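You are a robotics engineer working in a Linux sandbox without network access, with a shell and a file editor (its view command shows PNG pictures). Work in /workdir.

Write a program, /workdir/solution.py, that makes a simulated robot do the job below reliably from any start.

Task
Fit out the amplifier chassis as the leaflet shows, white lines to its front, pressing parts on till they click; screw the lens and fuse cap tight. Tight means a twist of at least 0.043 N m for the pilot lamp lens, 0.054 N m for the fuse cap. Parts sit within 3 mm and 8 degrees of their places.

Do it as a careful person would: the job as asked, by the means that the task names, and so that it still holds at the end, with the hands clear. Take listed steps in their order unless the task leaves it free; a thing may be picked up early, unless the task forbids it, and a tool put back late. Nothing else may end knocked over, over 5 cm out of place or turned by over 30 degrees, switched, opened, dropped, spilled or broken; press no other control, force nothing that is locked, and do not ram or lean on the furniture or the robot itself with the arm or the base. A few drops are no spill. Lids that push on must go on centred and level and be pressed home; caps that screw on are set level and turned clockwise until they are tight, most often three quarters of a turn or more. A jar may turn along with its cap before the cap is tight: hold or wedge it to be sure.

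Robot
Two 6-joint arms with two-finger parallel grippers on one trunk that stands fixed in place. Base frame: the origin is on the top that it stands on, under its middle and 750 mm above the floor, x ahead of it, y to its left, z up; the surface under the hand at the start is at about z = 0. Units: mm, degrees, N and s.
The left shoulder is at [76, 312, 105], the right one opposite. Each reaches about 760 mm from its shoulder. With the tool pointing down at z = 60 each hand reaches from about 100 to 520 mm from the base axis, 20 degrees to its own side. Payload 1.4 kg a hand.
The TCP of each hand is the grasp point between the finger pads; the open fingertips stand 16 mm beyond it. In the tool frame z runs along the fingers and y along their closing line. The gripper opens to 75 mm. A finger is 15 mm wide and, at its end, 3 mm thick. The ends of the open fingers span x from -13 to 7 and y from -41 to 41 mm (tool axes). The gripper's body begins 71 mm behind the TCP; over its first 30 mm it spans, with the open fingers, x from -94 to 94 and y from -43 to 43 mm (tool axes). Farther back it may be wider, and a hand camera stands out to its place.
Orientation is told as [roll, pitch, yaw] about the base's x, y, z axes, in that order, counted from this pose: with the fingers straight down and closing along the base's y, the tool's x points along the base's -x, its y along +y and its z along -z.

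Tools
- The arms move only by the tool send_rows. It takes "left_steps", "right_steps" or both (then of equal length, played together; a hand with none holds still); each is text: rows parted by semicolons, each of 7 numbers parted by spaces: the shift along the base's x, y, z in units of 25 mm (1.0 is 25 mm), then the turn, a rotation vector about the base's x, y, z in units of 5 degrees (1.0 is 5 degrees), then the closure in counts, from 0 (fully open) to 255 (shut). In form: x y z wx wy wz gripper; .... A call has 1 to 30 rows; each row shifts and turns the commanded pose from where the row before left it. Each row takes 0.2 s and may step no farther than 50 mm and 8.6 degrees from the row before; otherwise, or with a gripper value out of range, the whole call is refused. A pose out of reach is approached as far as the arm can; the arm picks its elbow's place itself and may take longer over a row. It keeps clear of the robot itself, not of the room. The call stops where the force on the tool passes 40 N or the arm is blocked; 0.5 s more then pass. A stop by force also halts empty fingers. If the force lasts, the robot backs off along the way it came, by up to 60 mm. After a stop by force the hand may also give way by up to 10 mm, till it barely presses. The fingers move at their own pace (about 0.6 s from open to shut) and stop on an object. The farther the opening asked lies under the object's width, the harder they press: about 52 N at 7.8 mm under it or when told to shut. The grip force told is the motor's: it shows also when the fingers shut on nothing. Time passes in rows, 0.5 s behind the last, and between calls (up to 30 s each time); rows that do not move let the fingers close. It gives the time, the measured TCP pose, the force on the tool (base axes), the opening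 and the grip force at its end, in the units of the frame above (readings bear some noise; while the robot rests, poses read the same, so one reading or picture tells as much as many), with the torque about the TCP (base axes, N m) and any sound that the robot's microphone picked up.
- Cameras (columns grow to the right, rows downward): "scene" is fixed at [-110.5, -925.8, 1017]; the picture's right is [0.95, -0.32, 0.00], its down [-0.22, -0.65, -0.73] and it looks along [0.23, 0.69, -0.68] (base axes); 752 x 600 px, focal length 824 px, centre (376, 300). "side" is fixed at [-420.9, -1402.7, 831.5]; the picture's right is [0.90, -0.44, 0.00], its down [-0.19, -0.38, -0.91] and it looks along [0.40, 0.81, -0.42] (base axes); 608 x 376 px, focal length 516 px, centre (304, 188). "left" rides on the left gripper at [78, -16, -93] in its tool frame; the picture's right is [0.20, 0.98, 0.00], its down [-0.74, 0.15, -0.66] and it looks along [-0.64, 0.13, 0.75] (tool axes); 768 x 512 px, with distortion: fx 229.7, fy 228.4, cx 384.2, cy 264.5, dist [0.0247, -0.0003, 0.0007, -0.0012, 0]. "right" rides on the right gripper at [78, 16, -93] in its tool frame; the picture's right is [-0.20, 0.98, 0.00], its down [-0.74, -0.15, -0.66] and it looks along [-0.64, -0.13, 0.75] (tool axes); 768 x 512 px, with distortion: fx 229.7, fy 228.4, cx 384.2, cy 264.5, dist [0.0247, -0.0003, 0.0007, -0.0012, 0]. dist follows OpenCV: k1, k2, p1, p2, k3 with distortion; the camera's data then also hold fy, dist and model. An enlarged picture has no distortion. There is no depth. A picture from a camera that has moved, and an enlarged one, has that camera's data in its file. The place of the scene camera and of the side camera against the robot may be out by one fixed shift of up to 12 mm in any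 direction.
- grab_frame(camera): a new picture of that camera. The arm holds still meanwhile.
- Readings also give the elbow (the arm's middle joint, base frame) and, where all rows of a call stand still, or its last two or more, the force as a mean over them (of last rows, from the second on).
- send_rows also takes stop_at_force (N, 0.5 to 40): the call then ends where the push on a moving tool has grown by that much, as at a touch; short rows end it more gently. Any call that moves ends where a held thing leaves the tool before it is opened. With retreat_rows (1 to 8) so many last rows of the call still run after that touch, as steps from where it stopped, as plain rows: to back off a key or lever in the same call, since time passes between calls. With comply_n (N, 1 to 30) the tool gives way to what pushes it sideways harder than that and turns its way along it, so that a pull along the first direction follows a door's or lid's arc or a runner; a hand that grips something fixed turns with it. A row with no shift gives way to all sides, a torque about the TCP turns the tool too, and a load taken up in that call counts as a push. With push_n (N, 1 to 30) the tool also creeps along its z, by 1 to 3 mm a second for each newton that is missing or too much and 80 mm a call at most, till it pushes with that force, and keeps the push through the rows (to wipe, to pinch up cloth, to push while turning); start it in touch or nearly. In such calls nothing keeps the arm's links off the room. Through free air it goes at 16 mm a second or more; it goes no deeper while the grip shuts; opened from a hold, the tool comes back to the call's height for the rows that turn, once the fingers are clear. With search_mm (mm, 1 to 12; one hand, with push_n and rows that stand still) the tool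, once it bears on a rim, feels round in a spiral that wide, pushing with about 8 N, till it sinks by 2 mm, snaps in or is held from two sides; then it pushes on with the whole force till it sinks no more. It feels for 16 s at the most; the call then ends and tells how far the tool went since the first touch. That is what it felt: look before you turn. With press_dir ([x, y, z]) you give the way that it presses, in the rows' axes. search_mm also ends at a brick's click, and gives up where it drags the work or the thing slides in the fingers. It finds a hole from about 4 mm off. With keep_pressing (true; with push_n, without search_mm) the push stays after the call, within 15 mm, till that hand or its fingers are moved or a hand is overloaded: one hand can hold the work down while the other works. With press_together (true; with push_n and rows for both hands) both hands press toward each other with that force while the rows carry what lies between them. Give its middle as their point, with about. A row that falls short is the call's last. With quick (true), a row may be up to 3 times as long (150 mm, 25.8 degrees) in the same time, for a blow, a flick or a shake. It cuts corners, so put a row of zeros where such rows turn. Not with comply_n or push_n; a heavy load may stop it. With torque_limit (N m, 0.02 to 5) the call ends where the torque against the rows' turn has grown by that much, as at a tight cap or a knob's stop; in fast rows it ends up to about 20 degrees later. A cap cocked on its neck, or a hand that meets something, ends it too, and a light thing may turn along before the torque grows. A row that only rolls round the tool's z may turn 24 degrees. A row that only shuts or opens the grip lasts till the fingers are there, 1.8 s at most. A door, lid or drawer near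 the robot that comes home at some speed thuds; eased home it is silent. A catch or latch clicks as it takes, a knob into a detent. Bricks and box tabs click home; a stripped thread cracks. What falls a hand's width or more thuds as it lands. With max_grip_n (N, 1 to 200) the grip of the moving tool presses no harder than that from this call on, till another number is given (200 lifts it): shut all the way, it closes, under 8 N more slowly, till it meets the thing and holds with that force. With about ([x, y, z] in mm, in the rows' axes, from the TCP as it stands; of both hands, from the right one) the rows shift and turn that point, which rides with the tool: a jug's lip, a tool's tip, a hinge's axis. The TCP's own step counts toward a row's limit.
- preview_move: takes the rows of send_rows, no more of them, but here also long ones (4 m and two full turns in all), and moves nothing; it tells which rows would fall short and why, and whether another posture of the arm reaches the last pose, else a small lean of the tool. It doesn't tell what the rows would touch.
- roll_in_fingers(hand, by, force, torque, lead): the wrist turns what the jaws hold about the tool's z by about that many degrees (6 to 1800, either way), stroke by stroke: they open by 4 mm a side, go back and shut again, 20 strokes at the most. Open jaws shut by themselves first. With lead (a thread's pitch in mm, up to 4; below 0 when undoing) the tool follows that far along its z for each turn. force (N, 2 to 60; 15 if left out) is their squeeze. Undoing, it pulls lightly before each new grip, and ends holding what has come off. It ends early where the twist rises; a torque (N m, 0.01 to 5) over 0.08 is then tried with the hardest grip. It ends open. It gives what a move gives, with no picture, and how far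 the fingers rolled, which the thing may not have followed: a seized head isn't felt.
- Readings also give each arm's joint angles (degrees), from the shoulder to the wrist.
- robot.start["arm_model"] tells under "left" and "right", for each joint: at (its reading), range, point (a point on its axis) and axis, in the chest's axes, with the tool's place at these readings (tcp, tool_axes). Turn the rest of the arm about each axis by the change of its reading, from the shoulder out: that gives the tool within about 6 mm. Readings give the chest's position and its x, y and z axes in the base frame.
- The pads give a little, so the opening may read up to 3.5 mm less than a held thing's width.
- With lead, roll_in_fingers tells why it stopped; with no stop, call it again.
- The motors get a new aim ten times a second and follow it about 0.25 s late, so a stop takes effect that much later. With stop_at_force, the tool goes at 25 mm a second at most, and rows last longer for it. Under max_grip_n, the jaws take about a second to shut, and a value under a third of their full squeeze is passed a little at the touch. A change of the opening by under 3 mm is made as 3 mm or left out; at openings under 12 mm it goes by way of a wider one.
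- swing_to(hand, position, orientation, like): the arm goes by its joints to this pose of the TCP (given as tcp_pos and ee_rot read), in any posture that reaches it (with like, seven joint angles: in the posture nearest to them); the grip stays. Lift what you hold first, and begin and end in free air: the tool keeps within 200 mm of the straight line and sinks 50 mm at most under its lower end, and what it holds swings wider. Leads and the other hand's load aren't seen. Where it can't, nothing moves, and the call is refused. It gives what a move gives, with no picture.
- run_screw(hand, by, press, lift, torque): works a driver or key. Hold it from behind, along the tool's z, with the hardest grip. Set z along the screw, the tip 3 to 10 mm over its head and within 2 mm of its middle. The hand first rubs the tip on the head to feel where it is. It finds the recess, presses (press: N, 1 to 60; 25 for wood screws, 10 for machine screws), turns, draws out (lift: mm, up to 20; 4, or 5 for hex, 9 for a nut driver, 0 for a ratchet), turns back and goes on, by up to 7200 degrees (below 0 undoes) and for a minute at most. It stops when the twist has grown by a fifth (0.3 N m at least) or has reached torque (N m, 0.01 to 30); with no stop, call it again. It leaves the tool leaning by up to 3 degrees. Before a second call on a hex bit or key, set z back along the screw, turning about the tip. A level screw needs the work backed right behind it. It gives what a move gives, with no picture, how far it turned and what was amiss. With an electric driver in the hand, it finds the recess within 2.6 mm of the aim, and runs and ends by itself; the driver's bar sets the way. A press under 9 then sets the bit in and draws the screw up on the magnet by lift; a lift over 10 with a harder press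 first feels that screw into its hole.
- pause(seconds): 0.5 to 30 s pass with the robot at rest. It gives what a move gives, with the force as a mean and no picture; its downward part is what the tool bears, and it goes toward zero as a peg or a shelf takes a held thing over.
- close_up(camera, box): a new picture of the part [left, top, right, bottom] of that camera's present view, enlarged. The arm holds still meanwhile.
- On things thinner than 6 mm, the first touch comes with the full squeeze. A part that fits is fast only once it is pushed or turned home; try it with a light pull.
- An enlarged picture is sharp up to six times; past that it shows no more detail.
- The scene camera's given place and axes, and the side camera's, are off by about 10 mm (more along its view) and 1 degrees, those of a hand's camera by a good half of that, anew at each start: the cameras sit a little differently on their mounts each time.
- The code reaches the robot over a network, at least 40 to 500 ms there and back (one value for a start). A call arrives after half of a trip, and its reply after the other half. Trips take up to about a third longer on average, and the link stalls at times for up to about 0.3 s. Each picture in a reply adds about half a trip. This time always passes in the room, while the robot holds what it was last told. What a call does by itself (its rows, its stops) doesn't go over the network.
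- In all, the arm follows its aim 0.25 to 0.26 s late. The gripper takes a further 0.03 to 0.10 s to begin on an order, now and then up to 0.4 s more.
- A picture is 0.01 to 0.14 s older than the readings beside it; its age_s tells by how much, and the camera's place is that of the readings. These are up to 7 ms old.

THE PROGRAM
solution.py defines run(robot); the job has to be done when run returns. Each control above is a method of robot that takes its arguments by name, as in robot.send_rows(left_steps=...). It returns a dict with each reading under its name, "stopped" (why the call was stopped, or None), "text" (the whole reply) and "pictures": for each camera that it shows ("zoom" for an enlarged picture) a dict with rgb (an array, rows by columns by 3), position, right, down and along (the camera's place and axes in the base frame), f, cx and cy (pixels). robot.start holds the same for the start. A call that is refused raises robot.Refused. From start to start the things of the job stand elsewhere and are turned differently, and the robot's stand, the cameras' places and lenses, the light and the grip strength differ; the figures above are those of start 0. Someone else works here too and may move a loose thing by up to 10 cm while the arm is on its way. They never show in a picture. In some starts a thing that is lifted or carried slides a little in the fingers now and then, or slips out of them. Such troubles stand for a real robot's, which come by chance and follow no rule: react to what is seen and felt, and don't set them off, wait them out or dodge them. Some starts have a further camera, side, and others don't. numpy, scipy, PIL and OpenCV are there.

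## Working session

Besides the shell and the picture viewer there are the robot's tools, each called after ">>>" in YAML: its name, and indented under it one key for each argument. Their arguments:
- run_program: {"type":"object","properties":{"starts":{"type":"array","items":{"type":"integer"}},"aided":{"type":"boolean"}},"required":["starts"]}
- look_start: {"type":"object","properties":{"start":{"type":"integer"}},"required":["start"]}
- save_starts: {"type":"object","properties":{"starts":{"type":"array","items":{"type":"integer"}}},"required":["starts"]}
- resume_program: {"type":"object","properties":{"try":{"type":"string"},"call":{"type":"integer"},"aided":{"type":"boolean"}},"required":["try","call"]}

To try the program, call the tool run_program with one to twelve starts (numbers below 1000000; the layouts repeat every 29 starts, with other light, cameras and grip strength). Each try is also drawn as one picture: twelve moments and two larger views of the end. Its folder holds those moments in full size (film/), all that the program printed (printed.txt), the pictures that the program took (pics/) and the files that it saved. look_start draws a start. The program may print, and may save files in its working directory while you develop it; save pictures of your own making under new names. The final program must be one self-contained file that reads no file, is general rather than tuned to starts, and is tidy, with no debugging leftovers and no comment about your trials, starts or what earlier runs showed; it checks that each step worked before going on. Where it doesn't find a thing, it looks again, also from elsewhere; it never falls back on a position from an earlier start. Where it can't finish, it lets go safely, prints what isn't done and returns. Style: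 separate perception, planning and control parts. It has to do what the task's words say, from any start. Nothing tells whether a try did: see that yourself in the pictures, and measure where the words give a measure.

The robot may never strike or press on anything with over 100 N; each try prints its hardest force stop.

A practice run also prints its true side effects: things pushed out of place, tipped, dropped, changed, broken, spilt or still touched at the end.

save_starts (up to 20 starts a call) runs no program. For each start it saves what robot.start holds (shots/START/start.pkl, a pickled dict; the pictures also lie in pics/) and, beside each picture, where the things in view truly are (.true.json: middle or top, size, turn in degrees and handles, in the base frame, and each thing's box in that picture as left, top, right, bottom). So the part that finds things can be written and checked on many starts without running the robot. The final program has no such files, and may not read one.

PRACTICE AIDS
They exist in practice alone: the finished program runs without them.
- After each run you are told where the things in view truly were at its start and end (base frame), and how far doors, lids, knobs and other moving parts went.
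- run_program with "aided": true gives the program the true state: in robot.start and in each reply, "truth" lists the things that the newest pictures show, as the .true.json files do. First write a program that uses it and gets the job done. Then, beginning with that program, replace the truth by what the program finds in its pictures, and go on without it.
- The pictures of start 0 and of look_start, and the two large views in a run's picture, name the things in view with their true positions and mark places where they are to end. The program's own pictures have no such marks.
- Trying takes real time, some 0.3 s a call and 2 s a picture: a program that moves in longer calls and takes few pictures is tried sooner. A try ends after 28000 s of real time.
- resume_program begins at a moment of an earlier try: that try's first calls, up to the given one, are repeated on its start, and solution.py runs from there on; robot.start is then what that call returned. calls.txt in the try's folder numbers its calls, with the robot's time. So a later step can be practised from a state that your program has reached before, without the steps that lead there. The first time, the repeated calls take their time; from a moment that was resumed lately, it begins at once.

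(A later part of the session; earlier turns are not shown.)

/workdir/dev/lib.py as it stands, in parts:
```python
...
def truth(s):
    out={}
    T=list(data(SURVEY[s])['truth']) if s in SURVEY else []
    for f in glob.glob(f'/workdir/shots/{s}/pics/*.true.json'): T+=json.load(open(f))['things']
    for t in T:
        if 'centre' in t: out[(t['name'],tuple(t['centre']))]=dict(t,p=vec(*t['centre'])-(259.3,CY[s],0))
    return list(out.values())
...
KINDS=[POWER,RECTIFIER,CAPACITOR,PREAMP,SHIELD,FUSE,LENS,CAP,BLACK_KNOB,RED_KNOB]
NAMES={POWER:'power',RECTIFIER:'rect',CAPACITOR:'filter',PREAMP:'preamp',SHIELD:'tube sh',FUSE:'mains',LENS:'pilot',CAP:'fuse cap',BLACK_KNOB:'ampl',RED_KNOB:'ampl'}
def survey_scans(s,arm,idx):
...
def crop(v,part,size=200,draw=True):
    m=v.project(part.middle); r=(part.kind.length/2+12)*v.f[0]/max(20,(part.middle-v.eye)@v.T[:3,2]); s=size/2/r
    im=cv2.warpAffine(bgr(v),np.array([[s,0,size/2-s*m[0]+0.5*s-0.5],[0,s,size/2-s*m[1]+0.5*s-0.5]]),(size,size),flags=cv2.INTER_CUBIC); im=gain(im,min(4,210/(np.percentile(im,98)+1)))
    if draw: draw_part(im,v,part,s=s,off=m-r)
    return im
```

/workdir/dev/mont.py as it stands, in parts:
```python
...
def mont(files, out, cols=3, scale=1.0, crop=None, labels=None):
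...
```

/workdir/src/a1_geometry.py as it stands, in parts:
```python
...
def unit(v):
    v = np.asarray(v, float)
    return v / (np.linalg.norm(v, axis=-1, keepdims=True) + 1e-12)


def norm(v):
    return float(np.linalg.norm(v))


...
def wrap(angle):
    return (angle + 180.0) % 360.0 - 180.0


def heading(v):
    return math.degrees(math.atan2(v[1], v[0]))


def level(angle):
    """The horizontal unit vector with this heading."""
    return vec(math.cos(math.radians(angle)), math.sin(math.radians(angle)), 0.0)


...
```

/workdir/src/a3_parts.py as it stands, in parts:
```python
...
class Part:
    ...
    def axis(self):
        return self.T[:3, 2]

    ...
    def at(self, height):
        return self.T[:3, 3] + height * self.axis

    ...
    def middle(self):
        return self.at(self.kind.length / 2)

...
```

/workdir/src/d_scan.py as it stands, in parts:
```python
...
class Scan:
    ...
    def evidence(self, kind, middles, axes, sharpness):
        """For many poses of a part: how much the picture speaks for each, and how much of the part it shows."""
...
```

```bash
cd /workdir; cat exp/base2.py exp/prim.py exp/e14.py b.sh l.sh dev/lib.py dev/t22.py dev/t23.py dev/sn.py
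```

```text
import resource, pickle, time, builtins, traceback, os
np.set_printoptions(precision=1,suppress=True,linewidth=190)
cv2.setNumThreads(1)
_out=open('log.txt','w')
def print(*a,**k): builtins.print(*a,file=_out,flush=True,**k)
KEPT=[]
def keep(view,tag='',**more):
    d={k:v for k,v in view.__dict__.items() if k not in('rgb','smooth') and not k.startswith('_')}
    d.update(more,tag=tag,shot=dict(view.shot.__dict__),jpg=cv2.imencode('.jpg',view.rgb[...,::-1].astype(np.uint8),[cv2.IMWRITE_JPEG_QUALITY,96])[1]); KEPT.append(d)
    return view
def dump(**more):
    pickle.dump(dict(more,views=KEPT),open('data.pkl','wb'))
def usage(): r=resource.getrusage(0); return f'cpu {r.ru_utime+r.ru_stime:.0f} mem {r.ru_maxrss//1024}'
class Spy:
    def __init__(s,robot,calls=0): s.robot=robot; s.calls=calls; s.start=robot.start; s.Refused=robot.Refused; s.truth={}; s.note(robot.start); s.talk=False
    def note(s,r):
        if r.get('truth'): s.last=r['truth']
        for t in r.get('truth',[]): s.truth[(t['name'],tuple(t['centre']))]=t
    def __getattr__(s,n):
        f=getattr(s.robot,n)
        def g(**k):
            s.calls+=1; r=f(**k); s.note(r)
            if s.talk and n not in('grab_frame','close_up'):
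                print('   >',s.calls,n,{a:b for a,b in k.items() if 'steps' not in a},' | '.join(l for l in r['text'].split('\n') if not l.startswith(('left_','right_','chest','t:','truth','left joints','right joints'))  )[:500])
            return r
        return g
class _P(pickle.Pickler):
    def persistent_id(s,o):
        if isinstance(o,Spy): return 'robot'
        if isinstance(o,Kind): return 'kind:'+o.name
        if isinstance(o,type) and globals().get(o.__name__) is o and o.__module__==Spy.__module__: return o.__name__
class _U(pickle.Unpickler):
    def persistent_load(s,n):
        if n.startswith('kind:'): return next(k for k in globals().values() if isinstance(k,Kind) and k.name==n[5:])
        return s.spy if n=='robot' else globals()[n]
def checkpoint(cell,name):
    print('checkpoint',name,cell.robot.calls); _P(open(f'ck_{name}.pkl','wb')).dump((cell.robot.calls,cell))
def restore(robot,path):
    u=_U(open(path,'rb')); u.spy=Spy(robot); u.spy.calls,cell=u.load(); return cell
def state(arm,tag=''):
    T=arm.tool; r=arm.reply
    print(f"{tag:14s} t{r['t']:.0f} p",T[:3,3],'rv',rotvec(T[:3,:3]@TOOL_DOWN.T),'F',arm.force,'M',np.array2string(vec(*r[arm.name+'_moment']),precision=2),'gap',arm.gap,'g',r[arm.name+'_gripper_force'],r['stopped'] or '')
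def calibrate(cell,arm):
    plan={'left':[((0,120,59),215,(0,0,0),None),((-20,280,20),245,(0,0,0),70),((0,60,59),215,(0,0.3,0),-100),((-30,180,59),200,(0.2,0,0),-80),((-40,290,15),235,(0,0,0),None),((50,290,15),235,(0,0,0),None)],
          'right':[((-20,-170,59),215,(0,0,0),None),((-30,-150,59),215,(0,-0.2,0),130),((-30,-190,40),215,(0,0,0),-20),((-80,-220,10),245,(0,0,0),None),((-60,-310,15),235,(0,0,0),None),((50,-370,15),235,(0,0,0),None)]}[arm.name]
    cell.find_bench(arm); tips=[]
    for p,d,lean,h in plan:
        try: cell.aim(arm,vec(*p),d,vec(*lean),h)
        except Setback as e: print(e); continue
        v=cell.overview(arm); tips.append(arm.picture(TIP_WINDOW))
    print('tips',locate_fingertips(arm.model,tips,arm.gap),arm.model.x)
def tr(cell,name,near):
    ts=[t for t in cell.robot.last if t['name'].startswith(name)]
    if not ts: return 'unseen'
    t=min(ts,key=lambda t:norm(vec(*t['centre'])-(259.3,cell.cy,0)-near)); return f"true {vec(*t['centre'])-(259.3,cell.cy,0)} yaw {t['yaw']} tilt {t['tilt']}"
NAMES={POWER:'power',RECTIFIER:'rect',CAPACITOR:'filter',PREAMP:'preamp',SHIELD:'tube sh',FUSE:'mains',LENS:'pilot',CAP:'fuse cap',BLACK_KNOB:'ampl',RED_KNOB:'ampl'}
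def snap(cell,arm,part,tag,zoom=2.5):
    if arm.load is not None: part.T=arm.tool@arm.G
    w=vec(768,512)/2/zoom; lens=arm.model.camera(Shot(arm.q,arm.play,arm.model.shots[0].lens)); c=apply(inv(lens),part.middle)
    m=np.clip(c[:2]/c[2]*229+(384,264),w,(768,512)-w)
    v=keep(arm.picture([*(m-w),*(m+w)]),tag,part=part.T.copy(),kind=part.kind.name,tool=arm.tool)
    print('  snap',tag,'believed',part.middle,'line',round(heading(part.T[:3,0])),'tilt',round(angle_between(part.axis,EZ),1),tr(cell,NAMES[part.kind],part.middle)); return v
def hover(cell,arm,T,up,without=(),way=EZ):
    q=arm.model.joints(shifted(T,up*way))
    cell.travel(arm,q,without); arm.settle(shifted(T,up*way))
def grab(cell,arm,part,T,force=200,up=40,spare=14):
    arm.set_gap(2*part.kind.radius+spare)
    hover(cell,arm,T,up,way=-T[:3,2]); snap(cell,arm,part,'before')
    arm.glide(T,10); arm.settle(T); state(arm,'at grasp')
    arm.set_gap(0,max_grip_n=force); state(arm,'shut')
    arm.G=inv(arm.tool)@part.T; b=part.balls(); arm.load=np.column_stack([apply(inv(arm.tool),b[:,:3]),b[:,3]]); cell.parts.remove(part)
def letgo(cell,arm,part,up=30,spare=14):
    part.T=arm.tool@arm.G; arm.set_gap(2*part.kind.radius+spare,max_grip_n=200); state(arm,'opened'); arm.load=None; cell.parts.append(part)
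    arm.glide(shifted(arm.tool,-up*arm.tool[:3,2]),10); snap(cell,arm,part,'after')
def upright(kind,foot,line=180): return Part(kind,pose(rot(EZ*line),foot))
def lying(kind,c,h): return Part(kind,pose(frame_on_axis(level(h),EZ),vec(*c)-level(h)*kind.length/2))
def best_top(cell,arm,part,depth,goal,up=30,keyed=True):
    best=None
    for yaw in range(0,360,10):
        T=pose(rot(EZ*yaw)@TOOL_DOWN,part.at(part.kind.length-depth))
        for spin in ([0] if keyed else range(0,360,20)):
            G=goal@pose(rot(EZ*spin))@inv(part.T)@T
            m=min(arm.kinematics.margin(arm.model.joints(X)) for X in (T,shifted(T,up*EZ),G,shifted(G,20*EZ)))
            if best is None or m>best[0]:
                c=cell.clearance(arm,2*part.kind.radius+14,[part])
                if min(c.of_hand(T),c.of_hand(G))>2: best=(m,T,G)
    print('best margin',best[0]); return best[1:]
def side_pose(arm,part,h,tilt=0,flip=False,deep=7.5):
    a=part.axis*(1 if flip else -1)   # tool x
    z=unit(-EZ-a*(a@-EZ)); R=np.column_stack([a,cross(z,a),z]); R=rot(cross(part.axis,EZ)*-tilt)@R
    return pose(R,part.at(h)-R@vec(-3,0,deep))
def best_side(cell,arm,part,h,deep=7.5,flips=(False,True)):
    c=cell.clearance(arm,2*part.kind.radius+14,[part]); best=None
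    for flip in flips:
        for tilt in range(-25,26,5):
            T=side_pose(arm,part,h,tilt,flip,deep); T[2,3]+=max(0,1-Clearance(arm.model,Room(fixtures()[:2]),30).of_hand(T))
            cl=min(Clearance(arm.model,Room(cell.things([part])[2:]),2*part.kind.radius+14).of_hand(T),8); m=min(arm.kinematics.margin(arm.model.joints(T)),8)
            s=min(cl,m)-abs(tilt)/50
            if best is None or s>best[0]: best=(s,flip,tilt,T)
    print('side',best[:3]); return best[3]
def carry(cell,arm,part,goal,depth,keyed=True,force=200,lift=25,over=16):
    T,G=best_top(cell,arm,part,depth,goal,depth+22,keyed)
    grab(cell,arm,part,T,force,up=depth+22); arm.glide(shifted(T,lift*EZ),8)
    hover(cell,arm,G,over); return G
def foot(arm): return (arm.tool@arm.G)[:3,3]
def spiral(arm,r0,r1,turns,per=10,down=0,phase=0,**k):
    n=int(turns*per); P=[arm.read]+[shifted(arm.read,(r0+(r1-r0)*i/n)*level(phase+360*i/per)-down*EZ) for i in range(n-1)]+[shifted(arm.read,-down*EZ)]
    return arm.send(P,**k)
def true_of(cell,part):
    ts=[t for t in cell.robot.last if t['name'].startswith(NAMES[part.kind])]
    t=min(ts,key=lambda t:norm(vec(*t['centre'])-(259.3,cell.cy,0)-part.middle)); return vec(*t['centre'])-(259.3,cell.cy,0),t['yaw']-90,t['tilt']
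def truefix(cell,arm,part,n=4):
    d=[];h=[]; T0=arm.tool
    for i in range(n):
        if i: arm.glide(shifted(T0,3*level(i*120)+0.3*i*EZ),3)
        part.T=arm.tool@arm.G; arm.picture((300,150,480,270)); p,y,_=true_of(cell,part); d.append(p-part.middle); h.append(wrap(y-heading(part.T[:3,0])))
    d=np.mean(d,0); h=np.mean(h); print('  truefix',d,round(h,1))
    arm.G=inv(arm.tool)@shifted(turned(arm.tool@arm.G,EZ*h,part.middle),d)
def put(arm,goal,up,keyed=True):
    P=arm.tool@arm.G
    R=goal[:3,:3] if keyed else rot(EZ*heading(P[:3,0]))
    return pose(R,goal[:3,3]+up*EZ)@inv(arm.G)
def unload(arm):
    arm.glide(shifted(arm.tool,0.5*EZ),2); state(arm,'unloaded')
def show(cell,arm,part,tag):
    state(arm,tag); print('      foot',foot(arm),'roll',round(arm.q[5])); snap(cell,arm,part,tag,5)
START=int(os.getcwd().split('start')[-1]) if 'start' in os.getcwd() else 0
CYS={0:100,1:200,2:100,3:200,4:200,5:200,6:200,7:50,8:100,9:200,10:100,11:150,12:200,13:200,14:150,15:50,16:100,17:100,18:150,19:200,20:200,21:200,22:200,23:150,24:100,25:100,26:100,27:50,28:150}
def parts_from_truth(cell):
    kinds={v:k for k,v in NAMES.items() if k is not RED_KNOB}; out=[]
    for t in reversed(list(cell.robot.truth.values())):
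        k=next((k for n,k in kinds.items() if t['name'].startswith(n)),None); c=vec(*t['centre'])-(259.3,cell.cy,0)
        if k is None or any(norm(p.middle-c)<9 for p in out): continue
        out.append(upright(k,c-EZ*k.length/2,t['yaw']-90) if t['tilt']<15 else lying(k,c,t['yaw'])); out[-1].up=t['tilt']<15
    cell.parts=out
def pick(cell,kind,near): return min((p for p in cell.parts if p.kind is kind and p.up),key=lambda p:norm(p.middle[:2]-near))
def trace(arm,poses,**k):
    return arm.send([arm.kinematics.forward(arm.model.joints(T,arm.play)) for T in poses],**k)
def yaw_range(cell,arm,at,gap=34,without=()):
    c=cell.clearance(arm,gap,without,np.zeros((0,4))); ok={}
    for yaw in range(0,360,5):
        T=pose(rot(EZ*yaw)@TOOL_DOWN,at); q=arm.model.joints(T)
        if arm.kinematics.margin(q)>3 and c.of_hand(T)>2: ok[yaw]=q[5]
    best=[]
    for y in ok:
        run=[y]
        while (run[-1]-5)%360 in ok and abs(ok[(run[-1]-5)%360]-ok[run[-1]%360])<20 and len(run)<72: run.append(run[-1]-5)
        best=max(best,run,key=len)
    return best[0],best[-1]
def begin(robot,sides=('left','right')):
    cell=Cell(Spy(robot)); cell.cy=CYS[START%29]; cell.unfold()
    for n in sides:
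        arm=getattr(cell,n); calibrate(cell,arm); cell.rest(arm)
    parts_from_truth(cell); return cell
def screw(cell,R,part,seat,depth,sink):
    hi,lo=yaw_range(cell,R,seat+EZ*(part.kind.length-depth-sink),without=[part]); print('range',hi,lo)
    goal=pose(p=seat); G=carry(cell,R,part,goal,depth,False,force=15,over=14)
    T=pose(rot(EZ*hi)@TOOL_DOWN,G[:3,3]+14*EZ); cell.travel(R,R.model.joints(T)); R.settle(T)
    cell.overview(R); truefix(cell,R,part); R.settle(put(R,goal,4,False)); show(cell,R,part,'over')
    R.glide(put(R,goal,-2,False),2); R.stand(5,push_n=2); show(cell,R,part,'push2')
    spiral(R,1,3.5,3,10,push_n=2); show(cell,R,part,'spiral'); checkpoint(cell,'on')
    for stroke in range(9):
        T=R.tool; c=foot(R); n=(hi-lo)//40
        for i in range(n):
            r=trace(R,[shifted(turned(T,-EZ*(40*i+8*k),c),-EZ*(40*i+8*k)/240) for k in range(6)],torque_limit=0.1)
            print(f'  s{stroke} {40*i+40}','Mz',r['right_moment'][2],'F',R.force,'gap',R.gap,'g',r['right_gripper_force'],'z',round(R.tool[2,3],1),r['stopped'] or '',[l for l in r['text'].split('\n') if 'heard' in l])
        show(cell,R,part,f'stroke{stroke}'); B=R.tool; c=foot(R)
        R.set_gap(2*part.kind.radius+9,max_grip_n=200); state(R,'open')
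        home=pose(rot(EZ*hi)@TOOL_DOWN,(*seat[:2],B[2,3]))
        R.follow([R.q,R.model.joints(shifted(B,16*EZ))]); R.follow([R.q,R.model.joints(shifted(home,16*EZ))]); R.glide(home,5); R.settle(home); R.set_gap(0,max_grip_n=15); state(R,'regrip')
        R.G[:2,3]=0; checkpoint(cell,f's{stroke}')
    letgo(cell,R,part)
def transfer(cell,part,depth,spot,line=None):
    L,R=cell.left,cell.right; goal=pose(rot(EZ*(line or 0)),spot)
    G=carry(cell,R,part,goal,depth,line is not None,force=20,over=8); R.glide(shifted(G,-1.5*EZ),3); letgo(cell,R,part); cell.rest(R)
    p,y,t=true_of(cell,part); part.T=upright(part.kind,p-EZ*part.kind.length/2,y).T
def run(robot):
    try:
        mode=START//29; cell=begin(robot,('right',) if mode==0 else ('left','right')); L,R=cell.left,cell.right; checkpoint(cell,'cal')
        if mode==0: screw(cell,R,pick(cell,LENS,0),PILOT_STUD,-4,2)
        if mode==1:
            fuse=pick(cell,FUSE,0); goal=pose(p=FUSE_HOLDER); G=carry(cell,L,fuse,goal,-4,False,over=6,lift=20)
            cell.overview(L); truefix(cell,L,fuse); L.settle(put(L,goal,3,False)); L.glide(put(L,goal,-1,False),2)
            spiral(L,1,5,6,10,push_n=1); show(cell,L,fuse,'spiral'); letgo(cell,L,fuse); cell.rest(L); cell.parts.remove(fuse)
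            screw(cell,R,pick(cell,CAP,0),FUSE_HOLDER,0,5)
        if mode==2:
            p=pick(cell,PREAMP,0); goal=pose(rot(EZ*180),NOVAL_SOCKETS[2]); G=carry(cell,L,p,goal,14,True,over=8,lift=20)
            cell.overview(L); truefix(cell,L,p); L.settle(put(L,goal,3)); L.glide(put(L,goal,-1),2); show(cell,L,p,'down'); checkpoint(cell,'pre_down')
            cell.robot.talk=True; L.stand(5,push_n=2); show(cell,L,p,'push2'); spiral(L,1,3.5,3,10,push_n=2); show(cell,L,p,'spiral')
            L.stand(8,push_n=25); show(cell,L,p,'push25'); cell.robot.talk=False; letgo(cell,L,p); cell.rest(L); checkpoint(cell,'pre')
            s=pick(cell,SHIELD,(80,-335)); transfer(cell,s,14,vec(-150,-100,0)); cell.parts.remove(p)
            goal=pose(p=NOVAL_SOCKETS[2]+EZ*48.5); G=carry(cell,L,s,goal,6,False,force=20,over=8,lift=20)
            cell.overview(L); truefix(cell,L,s); L.settle(put(L,goal,3,False)); checkpoint(cell,'sh_over'); cell.robot.talk=True
            for z in (-5,-15,-30,-45,-52): L.glide(put(L,goal,z,False),3); show(cell,L,s,f'z{z}')
            L.stand(5,push_n=3); show(cell,L,s,'push3'); L.stand(8,push_n=25); show(cell,L,s,'push25'); cell.robot.talk=False; letgo(cell,L,s)
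        if mode==3:
            for shaft,wrong in((4,0),(3,14)):
                k=pick(cell,BLACK_KNOB,(-40,-200)); transfer(cell,k,-3,vec(-150,-100,0),180); k.up=False
                goal=pose(rot(EZ*(180+wrong)),SHAFTS[shaft]); G=carry(cell,L,k,goal,-3,True,over=8,lift=20)
                cell.overview(L); truefix(cell,L,k); L.settle(put(L,goal,3)); L.glide(put(L,goal,-1),2); show(cell,L,k,'down'); checkpoint(cell,f'k{shaft}')
                cell.robot.talk=True; L.stand(5,push_n=2); show(cell,L,k,'push2'); spiral(L,1,3.5,3,10,push_n=2); show(cell,L,k,'spiral')
                L.stand(8,push_n=25); show(cell,L,k,'push25')
                if wrong:
                    T=L.tool; trace(L,[turned(T,-EZ*2*i,foot(L)) for i in range(8)],push_n=8); show(cell,L,k,'turned'); L.stand(8,push_n=25); show(cell,L,k,'push25')
                cell.robot.talk=False; letgo(cell,L,k); cell.rest(L)
    except Exception: print(traceback.format_exc()); builtins.print('EXC')
    dump()
#!/bin/sh
cat src/*.py exp/base2.py exp/prim.py exp/$1.py > solution.py; python -c "import ast;ast.parse(open('solution.py').read())"
#!/bin/sh
cat $(ls -d runs/*/ | tail -1)log.txt | cut -c1-${1:-260}
import pickle,sys,glob,json,os,time
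for _f in sorted(glob.glob('/workdir/src/*.py')): exec(compile(open(_f).read(),_f,'exec'))
sys.path.insert(0,'/workdir/dev')
from mont import mont
np.set_printoptions(precision=2,suppress=True,linewidth=170)
def loadlog(d):
    L=pickle.load(open(d+'/log.pkl','rb'))
    return L
def getview(d,i,L=None):
    L=L or loadlog(d); p=dict(L[i]); p['rgb']=cv2.imread(f'{d}/p{i:03d}.jpg')[...,::-1]; v=View(p); v.meta=L[i]; return v
def picview(d,name):
    p=json.load(open(f'{d}/pics/{name}.json')); p['rgb']=cv2.imread(f'{d}/pics/{name}.png')[...,::-1]; return View(p)
def rectify(v,z,x0,x1,y0,y1,s=2,grid=50):
    X,Y=np.meshgrid(np.arange(x1,x0,-1/s),np.arange(y1,y0,-1/s),indexing='ij')
    px=v.project(np.stack([X,Y,np.full_like(X,z)],-1)); im=v.sample(px,v.rgb); im[~v.inside(px,0)]=0
    im=np.ascontiguousarray(im[...,::-1]).astype(np.uint8)
    if grid:
        for x in range(-1000,1000,grid):
            if x0<x<x1: r=int((x1-x)*s); im[r,::4]=(0,255,255); cv2.putText(im,str(x),(0,r-2),0,0.35,(0,255,255))
            if y0<x<y1: c=int((y1-x)*s); im[::4,c]=(0,255,255); cv2.putText(im,str(x),(c+1,im.shape[0]-3),0,0.35,(0,255,255))
    return im
def bgr(v): return np.ascontiguousarray(v.rgb[...,::-1]).astype(np.uint8)
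def dots(im,px,c=(0,255,0),s=1):
    for p in np.asarray(px).reshape(-1,2):
        if np.all(np.abs(p)<5000): cv2.circle(im,(int((p[0]*s-0.5)*8),int((p[1]*s-0.5)*8)),6,c,-1,cv2.LINE_AA,3)
def thaw(d):
    v=View.__new__(View); v.__dict__.update({k:x for k,x in d.items() if k!='jpg'})
    v.rgb=cv2.imdecode(d['jpg'],1)[...,::-1].copy()
    s=Shot.__new__(Shot); s.__dict__.update(d['shot']); v.shot=s; return v
def data(d):
    return pickle.load(open(d+'/data.pkl','rb'))
def views(d,tag=None,arm=None):
    return [thaw(v) for v in data(d)['views'] if (tag is None or v['tag']==tag) and (arm is None or v.get('arm')==arm)]
SURVEY={int(os.path.dirname(f).split('start')[1]):os.path.dirname(f) for f in sorted(glob.glob('/workdir/runs/01[0-2]_start*/data.pkl'))}
CY={0:100,1:200,2:100,3:200,4:200,5:200,6:200,7:50,8:100,9:200,10:100,11:150,12:200,13:200,14:150,15:50,16:100,17:100,18:150,19:200,20:200,21:200,22:200,23:150,24:100,25:100,26:100,27:50,28:150}
def truth(s):
    out={}
    T=list(data(SURVEY[s])['truth']) if s in SURVEY else []
    for f in glob.glob(f'/workdir/shots/{s}/pics/*.true.json'): T+=json.load(open(f))['things']
    for t in T:
        if 'centre' in t: out[(t['name'],tuple(t['centre']))]=dict(t,p=vec(*t['centre'])-(259.3,CY[s],0))
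    return list(out.values())
def gain(im,g=None):
    g=g or 200/np.percentile(im,95); return np.clip(im*g,0,255).astype(np.uint8)
def draw_solids(im,v,solids,c=(0,255,0),s=1):
    import itertools
    for so in solids:
        h=so.half
        if so.round:
            a=np.linspace(0,2*np.pi,24); L=[np.stack([h[0]*np.cos(a),h[0]*np.sin(a),0*a+z],1) for z in(-h[2],h[2])]
        else:
            C=[vec(*k)*h for k in itertools.product((-1,1),repeat=3)]; L=[np.linspace(a,b,30) for a in C for b in C if (a!=b).sum()==1 and (a<=b).all()]
        for l in L:
            P=apply(so.T,l); P[:,2]=np.maximum(P[:,2],0); ok=((P-v.eye)@v.T[:3,2]>0.35*np.linalg.norm(P-v.eye,axis=1)); px=v.project(P)[ok]*s-0.5
            if len(px)>1: cv2.polylines(im,[np.clip(px*8,-1e5,1e5).astype(np.int32)],False,c,1,cv2.LINE_AA,3)
    return im
cv2.setNumThreads(1)
KINDS=[POWER,RECTIFIER,CAPACITOR,PREAMP,SHIELD,FUSE,LENS,CAP,BLACK_KNOB,RED_KNOB]
NAMES={POWER:'power',RECTIFIER:'rect',CAPACITOR:'filter',PREAMP:'preamp',SHIELD:'tube sh',FUSE:'mains',LENS:'pilot',CAP:'fuse cap',BLACK_KNOB:'ampl',RED_KNOB:'ampl'}
def survey_scans(s,arm,idx):
    D=data(SURVEY[s]); x=D['x'][arm]; sd=1 if arm=='left' else -1; out=[]
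    fy=300*sd-CY[s]; room=Room(floors()+fixtures()+furniture()+[block((-240,-158,fy-105,fy+105),15),post(vec(-199,fy,130),45)])
    V=[v for v in D['views'] if v['tag']=='zoom' and v['arm']==arm]
    for i in idx:
        if i>=len(V): continue
        v=thaw(V[i]); tool=v.T@inv(nudged(pose(p=CAMERA_AT),x[19:25])@pose(p=-CAMERA_AT)@v.shot.lens); b=hand_balls(75,sd)
        v.hand=np.column_stack([apply(tool,b[:,:3]),b[:,3]]); out.append(Scan(v,room,norm(v.eye-v.target)))
    return out
def draw_part(im,v,part,c=(0,255,0),s=1,off=(0,0)):
    pr=probes_of(part.kind); tw=unit(v.eye-part.middle); row=int(round(angle_between(tw,part.axis)/5))
    P=apply(pose(frame_on_axis(part.axis,tw+1e-3*EX) if abs(tw@part.axis)<0.99 else np.column_stack([cross(unit(cross(part.axis,tw)),part.axis),unit(cross(part.axis,tw)),part.axis]),part.T[:3,3]),pr.edges[pr.edge_weights[row]>0.2,:3])
    if ((P-v.eye)@v.T[:3,2]).min()>20: dots(im,v.project(P)-off,c,s)
def crop(v,part,size=200,draw=True):
    m=v.project(part.middle); r=(part.kind.length/2+12)*v.f[0]/max(20,(part.middle-v.eye)@v.T[:3,2]); s=size/2/r
    im=cv2.warpAffine(bgr(v),np.array([[s,0,size/2-s*m[0]+0.5*s-0.5],[0,s,size/2-s*m[1]+0.5*s-0.5]]),(size,size),flags=cv2.INTER_CUBIC); im=gain(im,min(4,210/(np.percentile(im,98)+1)))
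    if draw: draw_part(im,v,part,s=s,off=m-r)
    return im
exec(open('/workdir/dev/lib.py').read())
ground=Ground(); res={}
for s in [int(a) for a in sys.argv[1].split(',')] if sys.argv[1]!='-' else sorted(SURVEY):
    T=truth(s)
    for arm,idx,area,kinds in(('left',[4,5,6,7,8,9,10],(-125,190,205,550),[POWER,RECTIFIER,CAPACITOR,PREAMP]),('right',[3,4,5,6,7,8],(-135,125,-520,-95),[SHIELD,LENS,CAP,BLACK_KNOB,RED_KNOB])):
        t0=time.time(); scans=survey_scans(s,arm,idx); t1=time.time()
        found,options=find_parts({k:k.count for k in kinds},area,scans,ground); res[s,arm]=[(p.kind.name,p.T,p.score) for p in found]; out=[]
        for p in found:
            t=min((t for t in T if t['name'].startswith(NAMES[p.kind])),key=lambda t:norm(t['p']-p.middle),default=None); d=norm(t['p']-p.middle) if t else 999
            bad=d>3.5 or abs(t['tilt']-p.tilt)>7
            out.append(f"{p.kind.name[:3]}{p.score:.0f}"+(f"!{p.middle.round().tolist()}t{p.tilt:.0f}/d{d:.0f}t{t['tilt'] if t else ''}" if bad else ''))
        rest=sorted([o for o in options if all(overlap(o,p)<5 for p in found)],key=lambda o:-o.score)[:2]
        print(s,arm[0],f'{t1-t0:.1f}+{time.time()-t1:.1f}s',len(found),' '.join(out),'| next',[(o.kind.name[:3],round(o.score)) for o in rest],flush=True)
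pickle.dump(res,open('dev/found.pkl','wb'))
exec(open('/workdir/dev/lib.py').read())
res=pickle.load(open('dev/found.pkl','rb')); ims=[]; labs=[]; size=int(sys.argv[2]); nv=int(sys.argv[3])
for item in sys.argv[1].split(','):
    s,arm,*idx=item.split(':'); s=int(s); arm={'l':'left','r':'right'}[arm]
    scans=survey_scans(s,arm,range(3,16))
    for j,(n,T,sc) in enumerate(res[s,arm]):
        if idx and str(j) not in idx: continue
        p=Part(next(k for k in KINDS if k.name==n),T)
        best=sorted(scans,key=lambda c:-c.evidence(p.kind,p.middle[None],p.axis[None],1)[1][0]**3/norm(c.view.eye-p.middle))[:nv]
        for c in best: ims.append(crop(c.view,p,size)); labs.append(f'{s} {j} {n[:4]} {sc:.0f}')
mont(ims,'v/m1.png',1600//size,1,labels=labs)
exec(open('/workdir/dev/lib.py').read())
d=sorted(glob.glob('/workdir/runs/*/'))[-1] if sys.argv[1]=='-' else glob.glob(f'/workdir/runs/{sys.argv[1]}*')[0]
V=views(d); sel=range(len(V)) if len(sys.argv)<3 or sys.argv[2]=='-' else [int(i) for i in sys.argv[2].split(',')]
ims=[]
for i in sel:
    v=V[i]; im=gain(bgr(v))
    if hasattr(v,'part') and len(sys.argv)<5:
        k=next(k for k in globals().values() if isinstance(k,Kind) and k.name==v.kind)
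        for s in Part(k,v.part).solids():
            a=np.linspace(0,2*np.pi,13)
            for z in(-1,1): dots(im,v.project(apply(s.T,np.stack([s.half[0]*np.cos(a),s.half[0]*np.sin(a),0*a+z*s.half[2]],1))))
    ims.append(im)
sc=float(sys.argv[3]) if len(sys.argv)>3 else 0.5
mont(ims,'/workdir/v/m1.png',int(1600/768/sc),sc,labels=[f'{i} {V[i].tag}' for i in sel])
```

```bash
cd /workdir; python dev/tab.py | cut -c1-420; cat dev/tab.py; ls runs shots
```

```text
0 100 F P(157,248,16 t93 y-5) P(158,486,16 t93 y-165) R(16,430,25 t92 y125) C(-43,314,25 t90 y41) p(11,352,42) p(-53,428,19 t90 y-173) p(-43,373,19 t90 y-31) S(-32,-367,21 t90 y-52) S(80,-387,41) S(80,-439,41) c(-93,-370,22) L(-27,-284,17) k k k
1 200 F P(36,309,49 t6) P(72,251,51) R(29,390,53) C(18,528,16 t90 y-87) p(-38,423,19 t90 y156) p(-63,353,19 t90 y-146) p(96,495,10 t90 y80) S(75,-351,21 t90 y-172) S(21,-343,21 t90 y-95) S(-91,-379,21 t90 y-9) c(-48,-268,22) L(80,-284,17) k k k
2 100 F P(72,367,51) P(37,242,49 t6) R(-31,301,24 t92 y-39) C(72,309,46) p(-30,448,19 t90 y-21) p(12,438,19 t90 y-115) p(-51,396,19 t90 y61) S(80,-335,41) S(-28,-380,21 t90 y-165) S(-53,-286,21 t90 y169) c(-66,-234,22) L(80,-284,17) k k k
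3 200 F(-43,246,25 t8) P(129,478,16 t93 y38) P(72,251,51) R(-48,351,25 t92 y125) C(-39,414,25 t90 y141) p(23,401,19 t90 y-131) p(40,445,19 t90 y168) p(-34,296,19 t90 y86) S(-40,-356,21 t90 y-75) S(80,-387,41) S(92,-460,21 t90 y-169) c(-75,-227,22) L(62,-241,17) k k k
4 0 P(17,634,24 t93 y122) P(72,451,51) R(-49,726,16 t92 y-83) C(72,509,46) p(-29,588,19 t90 y-89) p(-50,539,19 t90 y18) p(74,679,10 t90 y114) S(80,-135,41) S(46,-186,21 t90 y151) S(-44,-110,21 t90 y-35) c(89,-235,22) L(53,-29,17) k k k k
5 0 P(24,622,24 t93 y-143) P(37,441,49 t6) R(161,685,15 t92 y-165) C(169,552,16 t90 y178) p(-18,595,19 t90 y-19) p(-56,527,19 t90 y-116) p(-38,646,19 t90 y118) S(80,-135,41) S(68,-195,21 t90 y-6) S(-107,-195,21 t90 y-59) c(-121,93,22) L(66,-29,17) k k k k
6 200 F P(154,453,15 t93 y18) P(72,251,51) R(-7,423,25 t92 y-41) C(-34,337,25 t90 y-17) p(11,352,42) p(11,302,42) p(11,252,42) S(31,-392,21 t90 y89) S(80,-387,41) S(25,-441,21 t90 y-12) c(-123,-186,22) L(53,-225,17) k k k
7 50 F P(-68,344,24 t93 y96) P(72,251,51) R(72,425,56) C(-13,438,25 t90 y-36) p(-51,373,19 t90 y-90) p(-47,284,19 t90 y-145) p(11,252,42) S(80,-335,41) S(80,-387,41) S(-52,-346,21 t90 y17) c(-90,-292,22) L(80,-284,17) k k k
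8 100 F P(-9,391,24 t93 y72) P(72,251,51) R(70,515,16 t92 y114) C(72,309,46) p(-5,433,19 t90 y-63) p(-58,335,19 t90 y-175) p(-28,301,19 t90 y156) S(-31,-377,21 t90 y66) S(80,-387,41) S(80,-439,41) c(-51,-306,22) L(-32,-226,17) k k k
9 0 P(-36,648,25 t93 y-31) P(34,450,49 t6) R(39,670,22 t103 y67) C(13,604,25 t90 y-131) p(-49,587,19 t90 y49) p(122,419,10 t90 y-39) p(-44,491,19 t90 y-18) S(80,-135,41) S(80,-187,41) S(39,-250,21 t90 y-156) c(-104,-28,22) L(80,-84,17) k k k k
10 100 F P(25,513,16 t93 y-121) P(121,380,16 t93 y13) R(-57,355,24 t92 y63) C(-30,299,25 t90 y-32) p(28,407,19 t90 y178) p(-23,412,19 t90 y-70) p(11,252,42) S(-27,-359,21 t90 y-171) S(80,-387,41) S(80,-439,41) L(80,-284,17) k k k k
11 150 F P(72,367,51) P(72,251,51) R(22,435,25 t92 y175) C(72,309,46) p(-26,371,19 t90 y164) p(-28,427,19 t90 y152) p(-49,281,19 t90 y-73) S(80,-335,41) S(80,-387,41) S(-77,-461,22 t108 y-3) c(-42,-237,22) L(70,-229,17) k k k
12 200 F P(72,367,51) P(72,251,51) R(72,425,56) C(72,309,46) p(-33,345,19 t90 y-34) p(-21,299,19 t90 y-171) p(-36,442,19 t90 y-95) S(80,-335,41) S(80,-387,41) S(-40,-468,20 t100 y-8) c(-49,-422,22) k k k k
13 0 P(-52,532,25 t93 y146) P(-28,722,16 t93 y-93) R(14,623,25 t92 y57) C(-43,582,25 t90 y-131) p(-44,487,19 t90 y-79) p(11,502,42) p(27,415,19 t90 y-85) S(80,-135,41) S(80,-187,41) S(80,-239,41) c(-66,-223,22) L(80,-84,17) k k k k
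14 150 F P(72,367,51) P(72,251,51) R(72,425,56) C(-1,405,27 t94 y36) p(-50,407,19 t90 y-41) p(-23,275,19 t90 y-162) p(-58,320,19 t90 y-179) S(80,-335,41) S(-27,-426,21 t90 y-116) S(-78,-324,21 t90 y-112) c(-116,-133,22) L(80,-284,17) k k k
15 50 F P(72,367,51) P(-33,427,25 t93 y-164) R(-29,313,24 t92 y-35) C(-58,376,25 t90 y127) p(37,314,19 t90 y-179) p(23,417,19 t90 y-122) p(11,252,42) S(24,-341,21 t90 y-156) S(72,-414,21 t90 y-99) S(-74,-339,21 t90 y-133) c(-105,-249,22) L(80,-284,17) k k k
16 100 F P(10,508,16 t93 y-111) P(72,251,51) R(-52,354,25 t92 y-88) C(72,309,46) p(11,352,42) p(87,519,10 t90 y-87) p(5,407,19 t90 y83) S(80,-335,41) S(18,-341,21 t90 y-86) S(-44,-331,21 t90 y127) L(80,-284,17) k k k k
17 100 F P(-12,527,15 t93 y-78) P(111,248,15 t93 y13) R(72,425,56) C(72,309,46) p(11,352,42) p(-31,307,19 t90 y-24) p(-10,389,19 t90 y70) S(80,-335,41) S(80,-387,41) S(-98,-237,21 t90 y-93) c(-25,-452,22) L(80,-284,17) k k k
18 150 F P(72,367,51) P(-5,424,25 t93 y3) R(72,425,56) C(72,309,46) p(-52,285,19 t90 y-42) p(-39,366,19 t90 y17) p(50,247,37 t44 y137) S(80,-335,41) S(80,-387,41) S(107,-457,18 t100 y111) c(-71,-281,22) L(4,-238,17) k k k
19 0 P(-50,491,25 t93 y-27) P(72,451,51) R(-55,586,25 t92 y-71) C(64,714,16 t90 y90) p(1,584,19 t90 y87) p(34,614,19 t90 y-157) p(11,452,42) S(80,-135,41) S(-33,-199,21 t90 y-33) S(66,-276,12 t90 y90) c(-112,81,22) L(69,-72,17) k k k k
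20 200 F P(138,482,16 t93 y0) P(72,251,51) R(-55,289,25 t92 y46) C(72,309,46) p(16,436,19 t90 y84) p(11,302,42) p(-23,387,19 t90 y-44) S(80,-335,41) S(-37,-415,21 t90 y52) S(-86,-450,21 t90 y70) c(-46,-262,22) L(50,-261,17) k k k
21 200 F P(72,367,51) P(72,251,51) R(72,425,56) C(72,309,46) p(-33,401,19 t90 y-36) p(11,302,42) p(-38,354,19 t90 y-14) S(-34,-379,21 t90 y127) S(60,-421,21 t90 y84) S(-57,-449,21 t90 y126) c(-92,-307,22) L(80,-284,17) k k k
22 200 F(-43,246,25 t8) P(120,401,15 t93 y8) P(72,251,51) R(-47,324,25 t92 y58) C(72,309,46) p(-6,437,19 t90 y-57) p(-28,388,19 t90 y92) p(-28,273,23 t101 y81) S(-33,-403,21 t90 y149) S(80,-387,41) S(-66,-451,21 t90 y-162) c(-102,-250,22) L(-25,-282,17) k k k
23 150 F P(165,441,15 t93 y-155) P(-40,349,25 t93 y-134) R(32,425,25 t92 y84) C(72,309,46) p(-47,299,19 t90 y-85) p(-30,404,19 t90 y-107) p(67,253,37 t20) S(-35,-395,21 t90 y163) S(80,-387,41) S(86,-458,21 t90 y124) c(-67,-344,22) L(80,-284,17) k k k
24 100 F P(72,367,51) P(72,251,51) R(72,425,56) C(-38,349,25 t90 y-16) p(-53,403,19 t90 y159) p(-52,277,19 t90 y-45) p(3,424,19 t90 y-101) S(70,-327,21 t90 y151) S(80,-387,41) S(-45,-328,21 t90 y-132) c(-103,-306,22) L(80,-284,17) k k k
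25 100 F P(31,409,24 t93 y-163) P(155,480,16 t93 y179) R(-34,432,24 t92 y-30) C(37,294,45 t6) p(-35,347,19 t90 y93) p(-37,305,19 t90 y-26) p(11,252,42) S(80,-335,41) S(72,-406,21 t90 y-27) S(25,-444,21 t90 y81) c(-73,-281,22) L(3,-238,17) k k k
26 100 F P(-20,382,24 t93 y-56) P(72,251,51) R(129,494,15 t92 y45) C(72,309,46) p(17,434,19 t90 y175) p(41,393,19 t90 y2) p(-48,309,19 t90 y56) S(80,-335,41) S(80,-387,41) S(-52,-277,21 t90 y-63) c(-69,-341,22) L(80,-284,17) k k k
27 50 F P(12,398,25 t93 y-93) P(72,251,51) R(142,378,15 t92 y79) C(-59,385,25 t90 y126) p(-48,303,19 t90 y-103) p(11,302,42) p(11,252,42) S(80,-335,41) S(-29,-358,21 t90 y124) S(-68,-435,21 t90 y71) c(-73,-297,22) L(80,-284,17) k k k
28 150 F P(71,424,51) P(72,251,51) R(-41,356,25 t92 y171) C(72,309,46) p(-49,281,19 t90 y-77) p(14,407,19 t90 y141) p(11,252,42) S(80,-335,41) S(80,-387,41) S(31,-496,15 t90 y111) c(-70,-307,22) L(80,-284,17) k k k
import json,glob,sys
ab={'mains fuse':'F','power tube':'P','rectifier tube':'R','filter capacitor':'C','preamp tube':'p','tube shield':'S','fuse cap':'c','pilot lamp lens':'L','amplifier knob':'k'}
for s in range(29):
    th={}
    for f in glob.glob(f'shots/{s}/pics/*.true.json'):
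        for t in json.load(open(f))['things']:
            if 'centre' in t: th[(t['name'],tuple(t['centre']))]=t
    fy=[t for t in th.values() if t['name']=='mains fuse']
    cy=round((fy[0]['centre'][1]-247)/50)*50 if fy else 0
    out=[]
    for t in sorted(th.values(),key=lambda t:list(ab).index(t['name']) if t['name'] in ab else 99):
        c=t['centre']; n=ab.get(t['name'],t['name'])
        if n in 'kF' and t['tilt']<3: out.append(n); continue
        out.append(f"{n}({c[0]-259:.0f},{c[1]-cy:.0f},{c[2]:.0f}"+(f" t{t['tilt']}" if t['tilt']>1 else '')+(f" y{t['yaw']:.0f}" if t['tilt']>20 else '')+")")
    print(s,cy,' '.join(out))
runs:
003_start0
004_start6
005_start0
006_start0
006_start18
006_start6
006_start7
007_start0
007_start10
007_start22
007_start6
008_start6
009_start0
009_start7
009_start9
010_start9
011_start0
011_start1
011_start10
011_start11
011_start12
011_start2
011_start3
011_start4
011_start5
011_start6
011_start7
011_start8
012_start0
012_start11
012_start12
012_start18
012_start22
012_start23
012_start4
012_start5
012_start6
013_start12
014_start12
015_start12
016_start12
017_start12
018_start12
019_start12
020_start12
021_start12
022_start12
023_start104
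023_start17
023_start46
023_start75

shots:
0
1
10
11
12
13
14
15
16
17
18
19
2
20
21
22
23
24
25
26
27
28
3
4
5
6
7
8
9
```

View /workdir/start0/pics/000_scene.png

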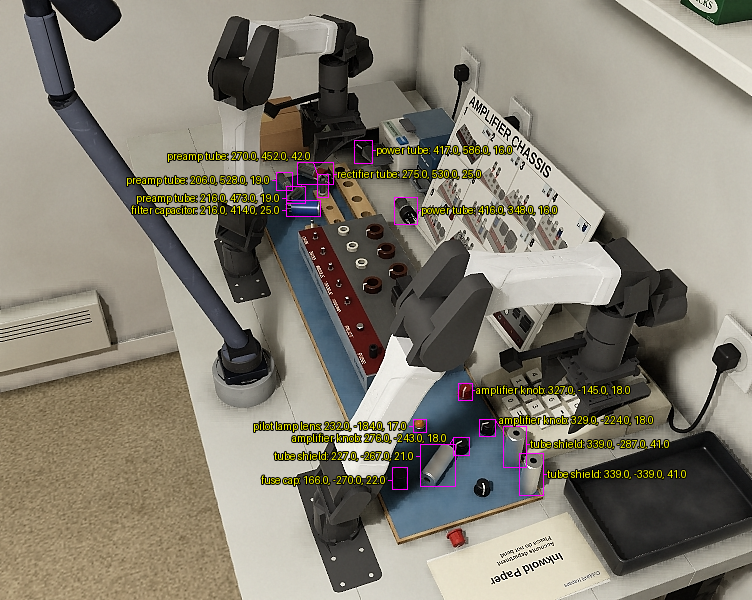

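```bash
cd /workdir; cat exp/e4.py | cut -c1-260; cat dev/t15.py dev/mont.py; grep -n -A1 -E "push25|push2 |spiral|down|opened" runs/023_start75/log.txt | cut -c1-230 | head -50
```

```text
def run(robot):
    t0=time.time(); cell=Cell(robot); truth={}; tips={'left':[],'right':[]}; views=[]
    def note(r):
        for t in r.get('truth',[]): truth[(t['name'],tuple(t['centre']))]=t
    note(robot.start)
    class W:
        def __getattr__(s,n):
            f=getattr(robot,n)
            if n not in('grab_frame','close_up'): return f
            def g(**k):
                r=f(**k); note(r); return r
            return g
    cell.left.robot=cell.right.robot=W()
    try:
        cell.unfold()
        plan={'left':[((0,120,59),215,(0,0,0),None),((-20,280,20),245,(0,0,0),70),((0,60,59),215,(0,0.3,0),-100),((-30,180,59),200,(0.2,0,0),-80),
                      ((-40,290,15),235,(0,0,0),None),((-40,410,15),235,(0,0,0),None),((0,510,10),245,(0,-0.2,0),None),((60,430,15),245,(0,0,0),None),((130,460,10),250,(-0.2,-0.1,0),None),((130,300,10),250,(-0.2,0,0),None),((50,290,15),235,(0,0,0),None),
                      ((0,360,15),235,(-0.5,0,0),None),((0,360,15),235,(0,-0.5,0),None),((0,360,15),235,(0,0.5,0),None),((30,0,70),200,(0,0.2,0),None),((-100,0,10),245,(0,0,0),None)],
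              'right':[((-20,-170,59),215,(0,0,0),None),((-30,-150,59),215,(0,-0.2,0),130),((-30,-190,40),215,(0,0,0),-20),((-80,-220,10),245,(0,0,0),None),((-60,-310,15),235,(0,0,0),None),((-60,-430,15),235,(0,0,0),None),
                       ((50,-450,15),235,(0,0,0),None),((50,-370,15),235,(0,0,0),None),((50,-270,15),235,(0,0,0),None),((0,-350,15),235,(-0.5,0,0),None),((0,-350,15),235,(0,0.5,0),None),((0,-350,15),235,(0,-0.5,0),None)]}
        for arm in (cell.left,cell.right):
            cell.find_bench(arm); print(arm.name,'found',arm.model.x[13:16])
            for i,(p,d,lean,h) in enumerate(plan[arm.name]):
                p=vec(*p); t=time.time()
                try: cell.aim(arm,p,d,vec(*lean),h)
                except Setback as e: print(i,e); continue
                T0=arm.model.camera(Shot(arm.q,arm.play,pose(p=CAMERA_AT))); v=cell.overview(arm)
                z=cell.enlarged(arm,v,p,2); views.append((arm,v,z,p))
                print(i,p,v.eye,arm.q,v.placed,getattr(v,'count',0),round(getattr(v,'share',0),2),round(time.time()-t,1),arm.reply['t'])
                if i<6: tips[arm.name].append(keep(arm.picture(TIP_WINDOW),'tips',arm=arm.name))
                if i==5: print('tips',locate_fingertips(arm.model,tips[arm.name],arm.gap))
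            print(arm.model.x); cell.rest(arm)
    except Exception: print(traceback.format_exc()); builtins.print('EXC')
    room=Room(cell.things())
    for arm,v,z,p in views:
        v.T=arm.model.camera(v.shot); seen=edges_in_sight(v,cell.edges,room)
        if len(seen)>20: fit_edges(v,seen,4*ArmModel.SCATTER,(2,2))
        z.T=v.T@inv(v.shot.lens)@z.shot.lens
        keep(v,'whole',arm=arm.name,target=p); keep(z,'zoom',arm=arm.name,target=p)
    dump(truth=list(truth.values()),x={a.name:a.model.x for a in (cell.left,cell.right)}); builtins.print('wall',round(time.time()-t0),usage())
exec(open('/workdir/dev/lib.py').read())
s=int(sys.argv[1]); tag=sys.argv[2]; arm=sys.argv[3]; idx=[int(i) for i in sys.argv[4].split(',')]
V=views(SURVEY[s],tag,arm)
ims=[gain(bgr(V[i])) for i in idx]
cv2.imwrite('v/m1.png',np.vstack([np.hstack(ims[i:i+2]) for i in range(0,len(ims),2)]))
import sys, cv2, numpy as np
def mont(files, out, cols=3, scale=1.0, crop=None, labels=None):
    ims=[]
    for i,f in enumerate(files):
        im=cv2.imread(f) if isinstance(f,str) else f
        if crop: im=im[crop[1]:crop[3],crop[0]:crop[2]]
        im=cv2.resize(im,None,fx=scale,fy=scale,interpolation=cv2.INTER_CUBIC if scale>1 else cv2.INTER_AREA)
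        lab = labels[i] if labels else (f[-30:] if isinstance(f,str) else str(i))
        cv2.putText(im,lab,(4,14),cv2.FONT_HERSHEY_SIMPLEX,0.45,(0,255,255),1)
        ims.append(im)
    h=max(i.shape[0] for i in ims); w=max(i.shape[1] for i in ims)
    rows=(len(ims)+cols-1)//cols
    M=np.zeros((rows*h,cols*w,3),np.uint8)
    for k,im in enumerate(ims):
        M[(k//cols)*h:(k//cols)*h+im.shape[0],(k%cols)*w:(k%cols)*w+im.shape[1]]=im
    cv2.imwrite(out,M)
if __name__=='__main__':
    mont(sys.argv[4:],sys.argv[1],int(sys.argv[2]),float(sys.argv[3]))
9:down           t96 p [ -4.1  60.4 109.9] rv [-0.2 -0.1 19.8] F [-0.7 -0.2  0.1] M [0.05 0.02 0.01] gap 19.3 g 60.0 
10-      foot [-3.3 59.9 67.4] roll -47
11:  snap down believed [-3.3 60.  95.4] line 180 tilt 0.3 true [-3.3 60.  96. ] yaw -90.0 tilt 0
12:checkpoint pre_down 77
13-   > 78 send_rows {'push_n': 2} 
14:push2          t98 p [ -3.7  61.4 103.4] rv [-0.2 -0.1 19.8] F [ 0.3 -0.4  1.2] M [ 0.01 -0.03  0.01] gap 19.3 g 60.3 
15-      foot [-2.8 60.9 60.9] roll -47
16:  snap push2 believed [-2.9 61.  88.9] line 180 tilt 0.3 true [-3.3 61.  89. ] yaw -90.0 tilt 0
17-   > 80 send_rows {'push_n': 2} 
18:spiral         t105 p [ -3.8  61.5 103.4] rv [-0.1 -0.3 20. ] F [ 0.9 -0.4  2.9] M [ 0.04 -0.01  0.03] gap 19.3 g 60.3 
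19-      foot [-2.8 61.  60.8] roll -47
20:  snap spiral believed [-2.9 61.1 88.8] line -180 tilt 0.4 true [-3.3 61.  89. ] yaw -90.0 tilt 0
21-   > 82 send_rows {'push_n': 25} heard: snap
22:push25         t107 p [ -4.8  60.8 101.3] rv [-1.6 -1.5 20.1] F [ 2.   1.1 18.4] M [0.85 0.41 0.  ] gap 19.6 g 60.0 
23-      foot [-2.7 59.5 58.9] roll -47
24:  snap push25 believed [-3.6 60.2 86.9] line -180 tilt 2.3 true [-3.3 61.  88. ] yaw -90.0 tilt 1
25:opened         t108 p [-7.1 62.2 75.1] rv [-0.3  0.3 20.1] F [0.5 0.1 6. ] M [-0.01  0.05 -0.01] gap 34.4 g 0.0 
26-  snap after believed [-3.6 60.2 86.9] line -180 tilt 2.3 true [-3.3 61.  88. ] yaw -90.0 tilt 0
--
32:opened         t145 p [-147.5  -93.8   50.8] rv [ -0.1  -2.3 149.8] F [0.5 1.5 0.8] M [-0.05  0.11 -0.15] gap 40.0 g 0.1 
33-  snap after believed [-150.3  -99.4   32.7] line 0 tilt 0.2 true [-152.3 -102.    32. ] yaw 90.0 tilt 0
--
65:push25         t200 p [-4.1 61.6 91.6] rv [-1.3 -0.9 36.1] F [ 0.8  1.1 12.3] M [0.2  0.07 0.03] gap 24.4 g 17.2 
66-      foot [-3.7 59.3 35.9] roll -62
67:  snap push25 believed [-4.3 59.9 67.4] line 135 tilt 1.5 true [-4.3 61.  91. ] yaw -144.0 tilt 1
68:opened         t201 p [-4.8 61.9 79.2] rv [-0.8 -0.2 36. ] F [-0.1  0.6  3.7] M [-0.01  0.04 -0.02] gap 39.5 g 0.0 
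69-  snap after believed [-4.3 59.9 67.4] line 135 tilt 1.5 true [-3.3 61.  91. ] yaw -144.0 tilt 0
```

```bash
cd /workdir; cat > dev/t25.py <<'E'
exec(open('/workdir/dev/lib.py').read())
res=pickle.load(open('dev/found.pkl','rb')); ims=[]; labs=[]
for s in [int(a) for a in sys.argv[1].split(',')]:
    T=truth(s); scans=survey_scans(s,'left',range(4,15))
    for n,P,sc in res[s,'left']:
        k=next(k for k in KINDS if k.name==n); p=Part(k,P)
        if not k.line or p.tilt>10: continue
        t=min((t for t in T if t['name'].startswith(NAMES[k])),key=lambda t:norm(t['p']-p.middle)); line=t['yaw']-90
        best=sorted(scans,key=lambda c:-(unit(c.view.eye-p.at(22))@level(line))*(c.evidence(k,p.middle[None],p.axis[None],1)[1][0]>0.6))[:2]
        for c in best: ims.append(crop(c.view,p,260,False)); labs.append(f'{s} {n[:4]} az{wrap(heading(c.view.eye-p.middle)-line):.0f} f{unit(c.view.eye-p.at(22))@level(line):.2f}')
mont(ims[:24],'v/m1.png',6,1,labels=labs)
E
python dev/t25.py 2,11,12,18,22,7
```

```text
(no output)
```

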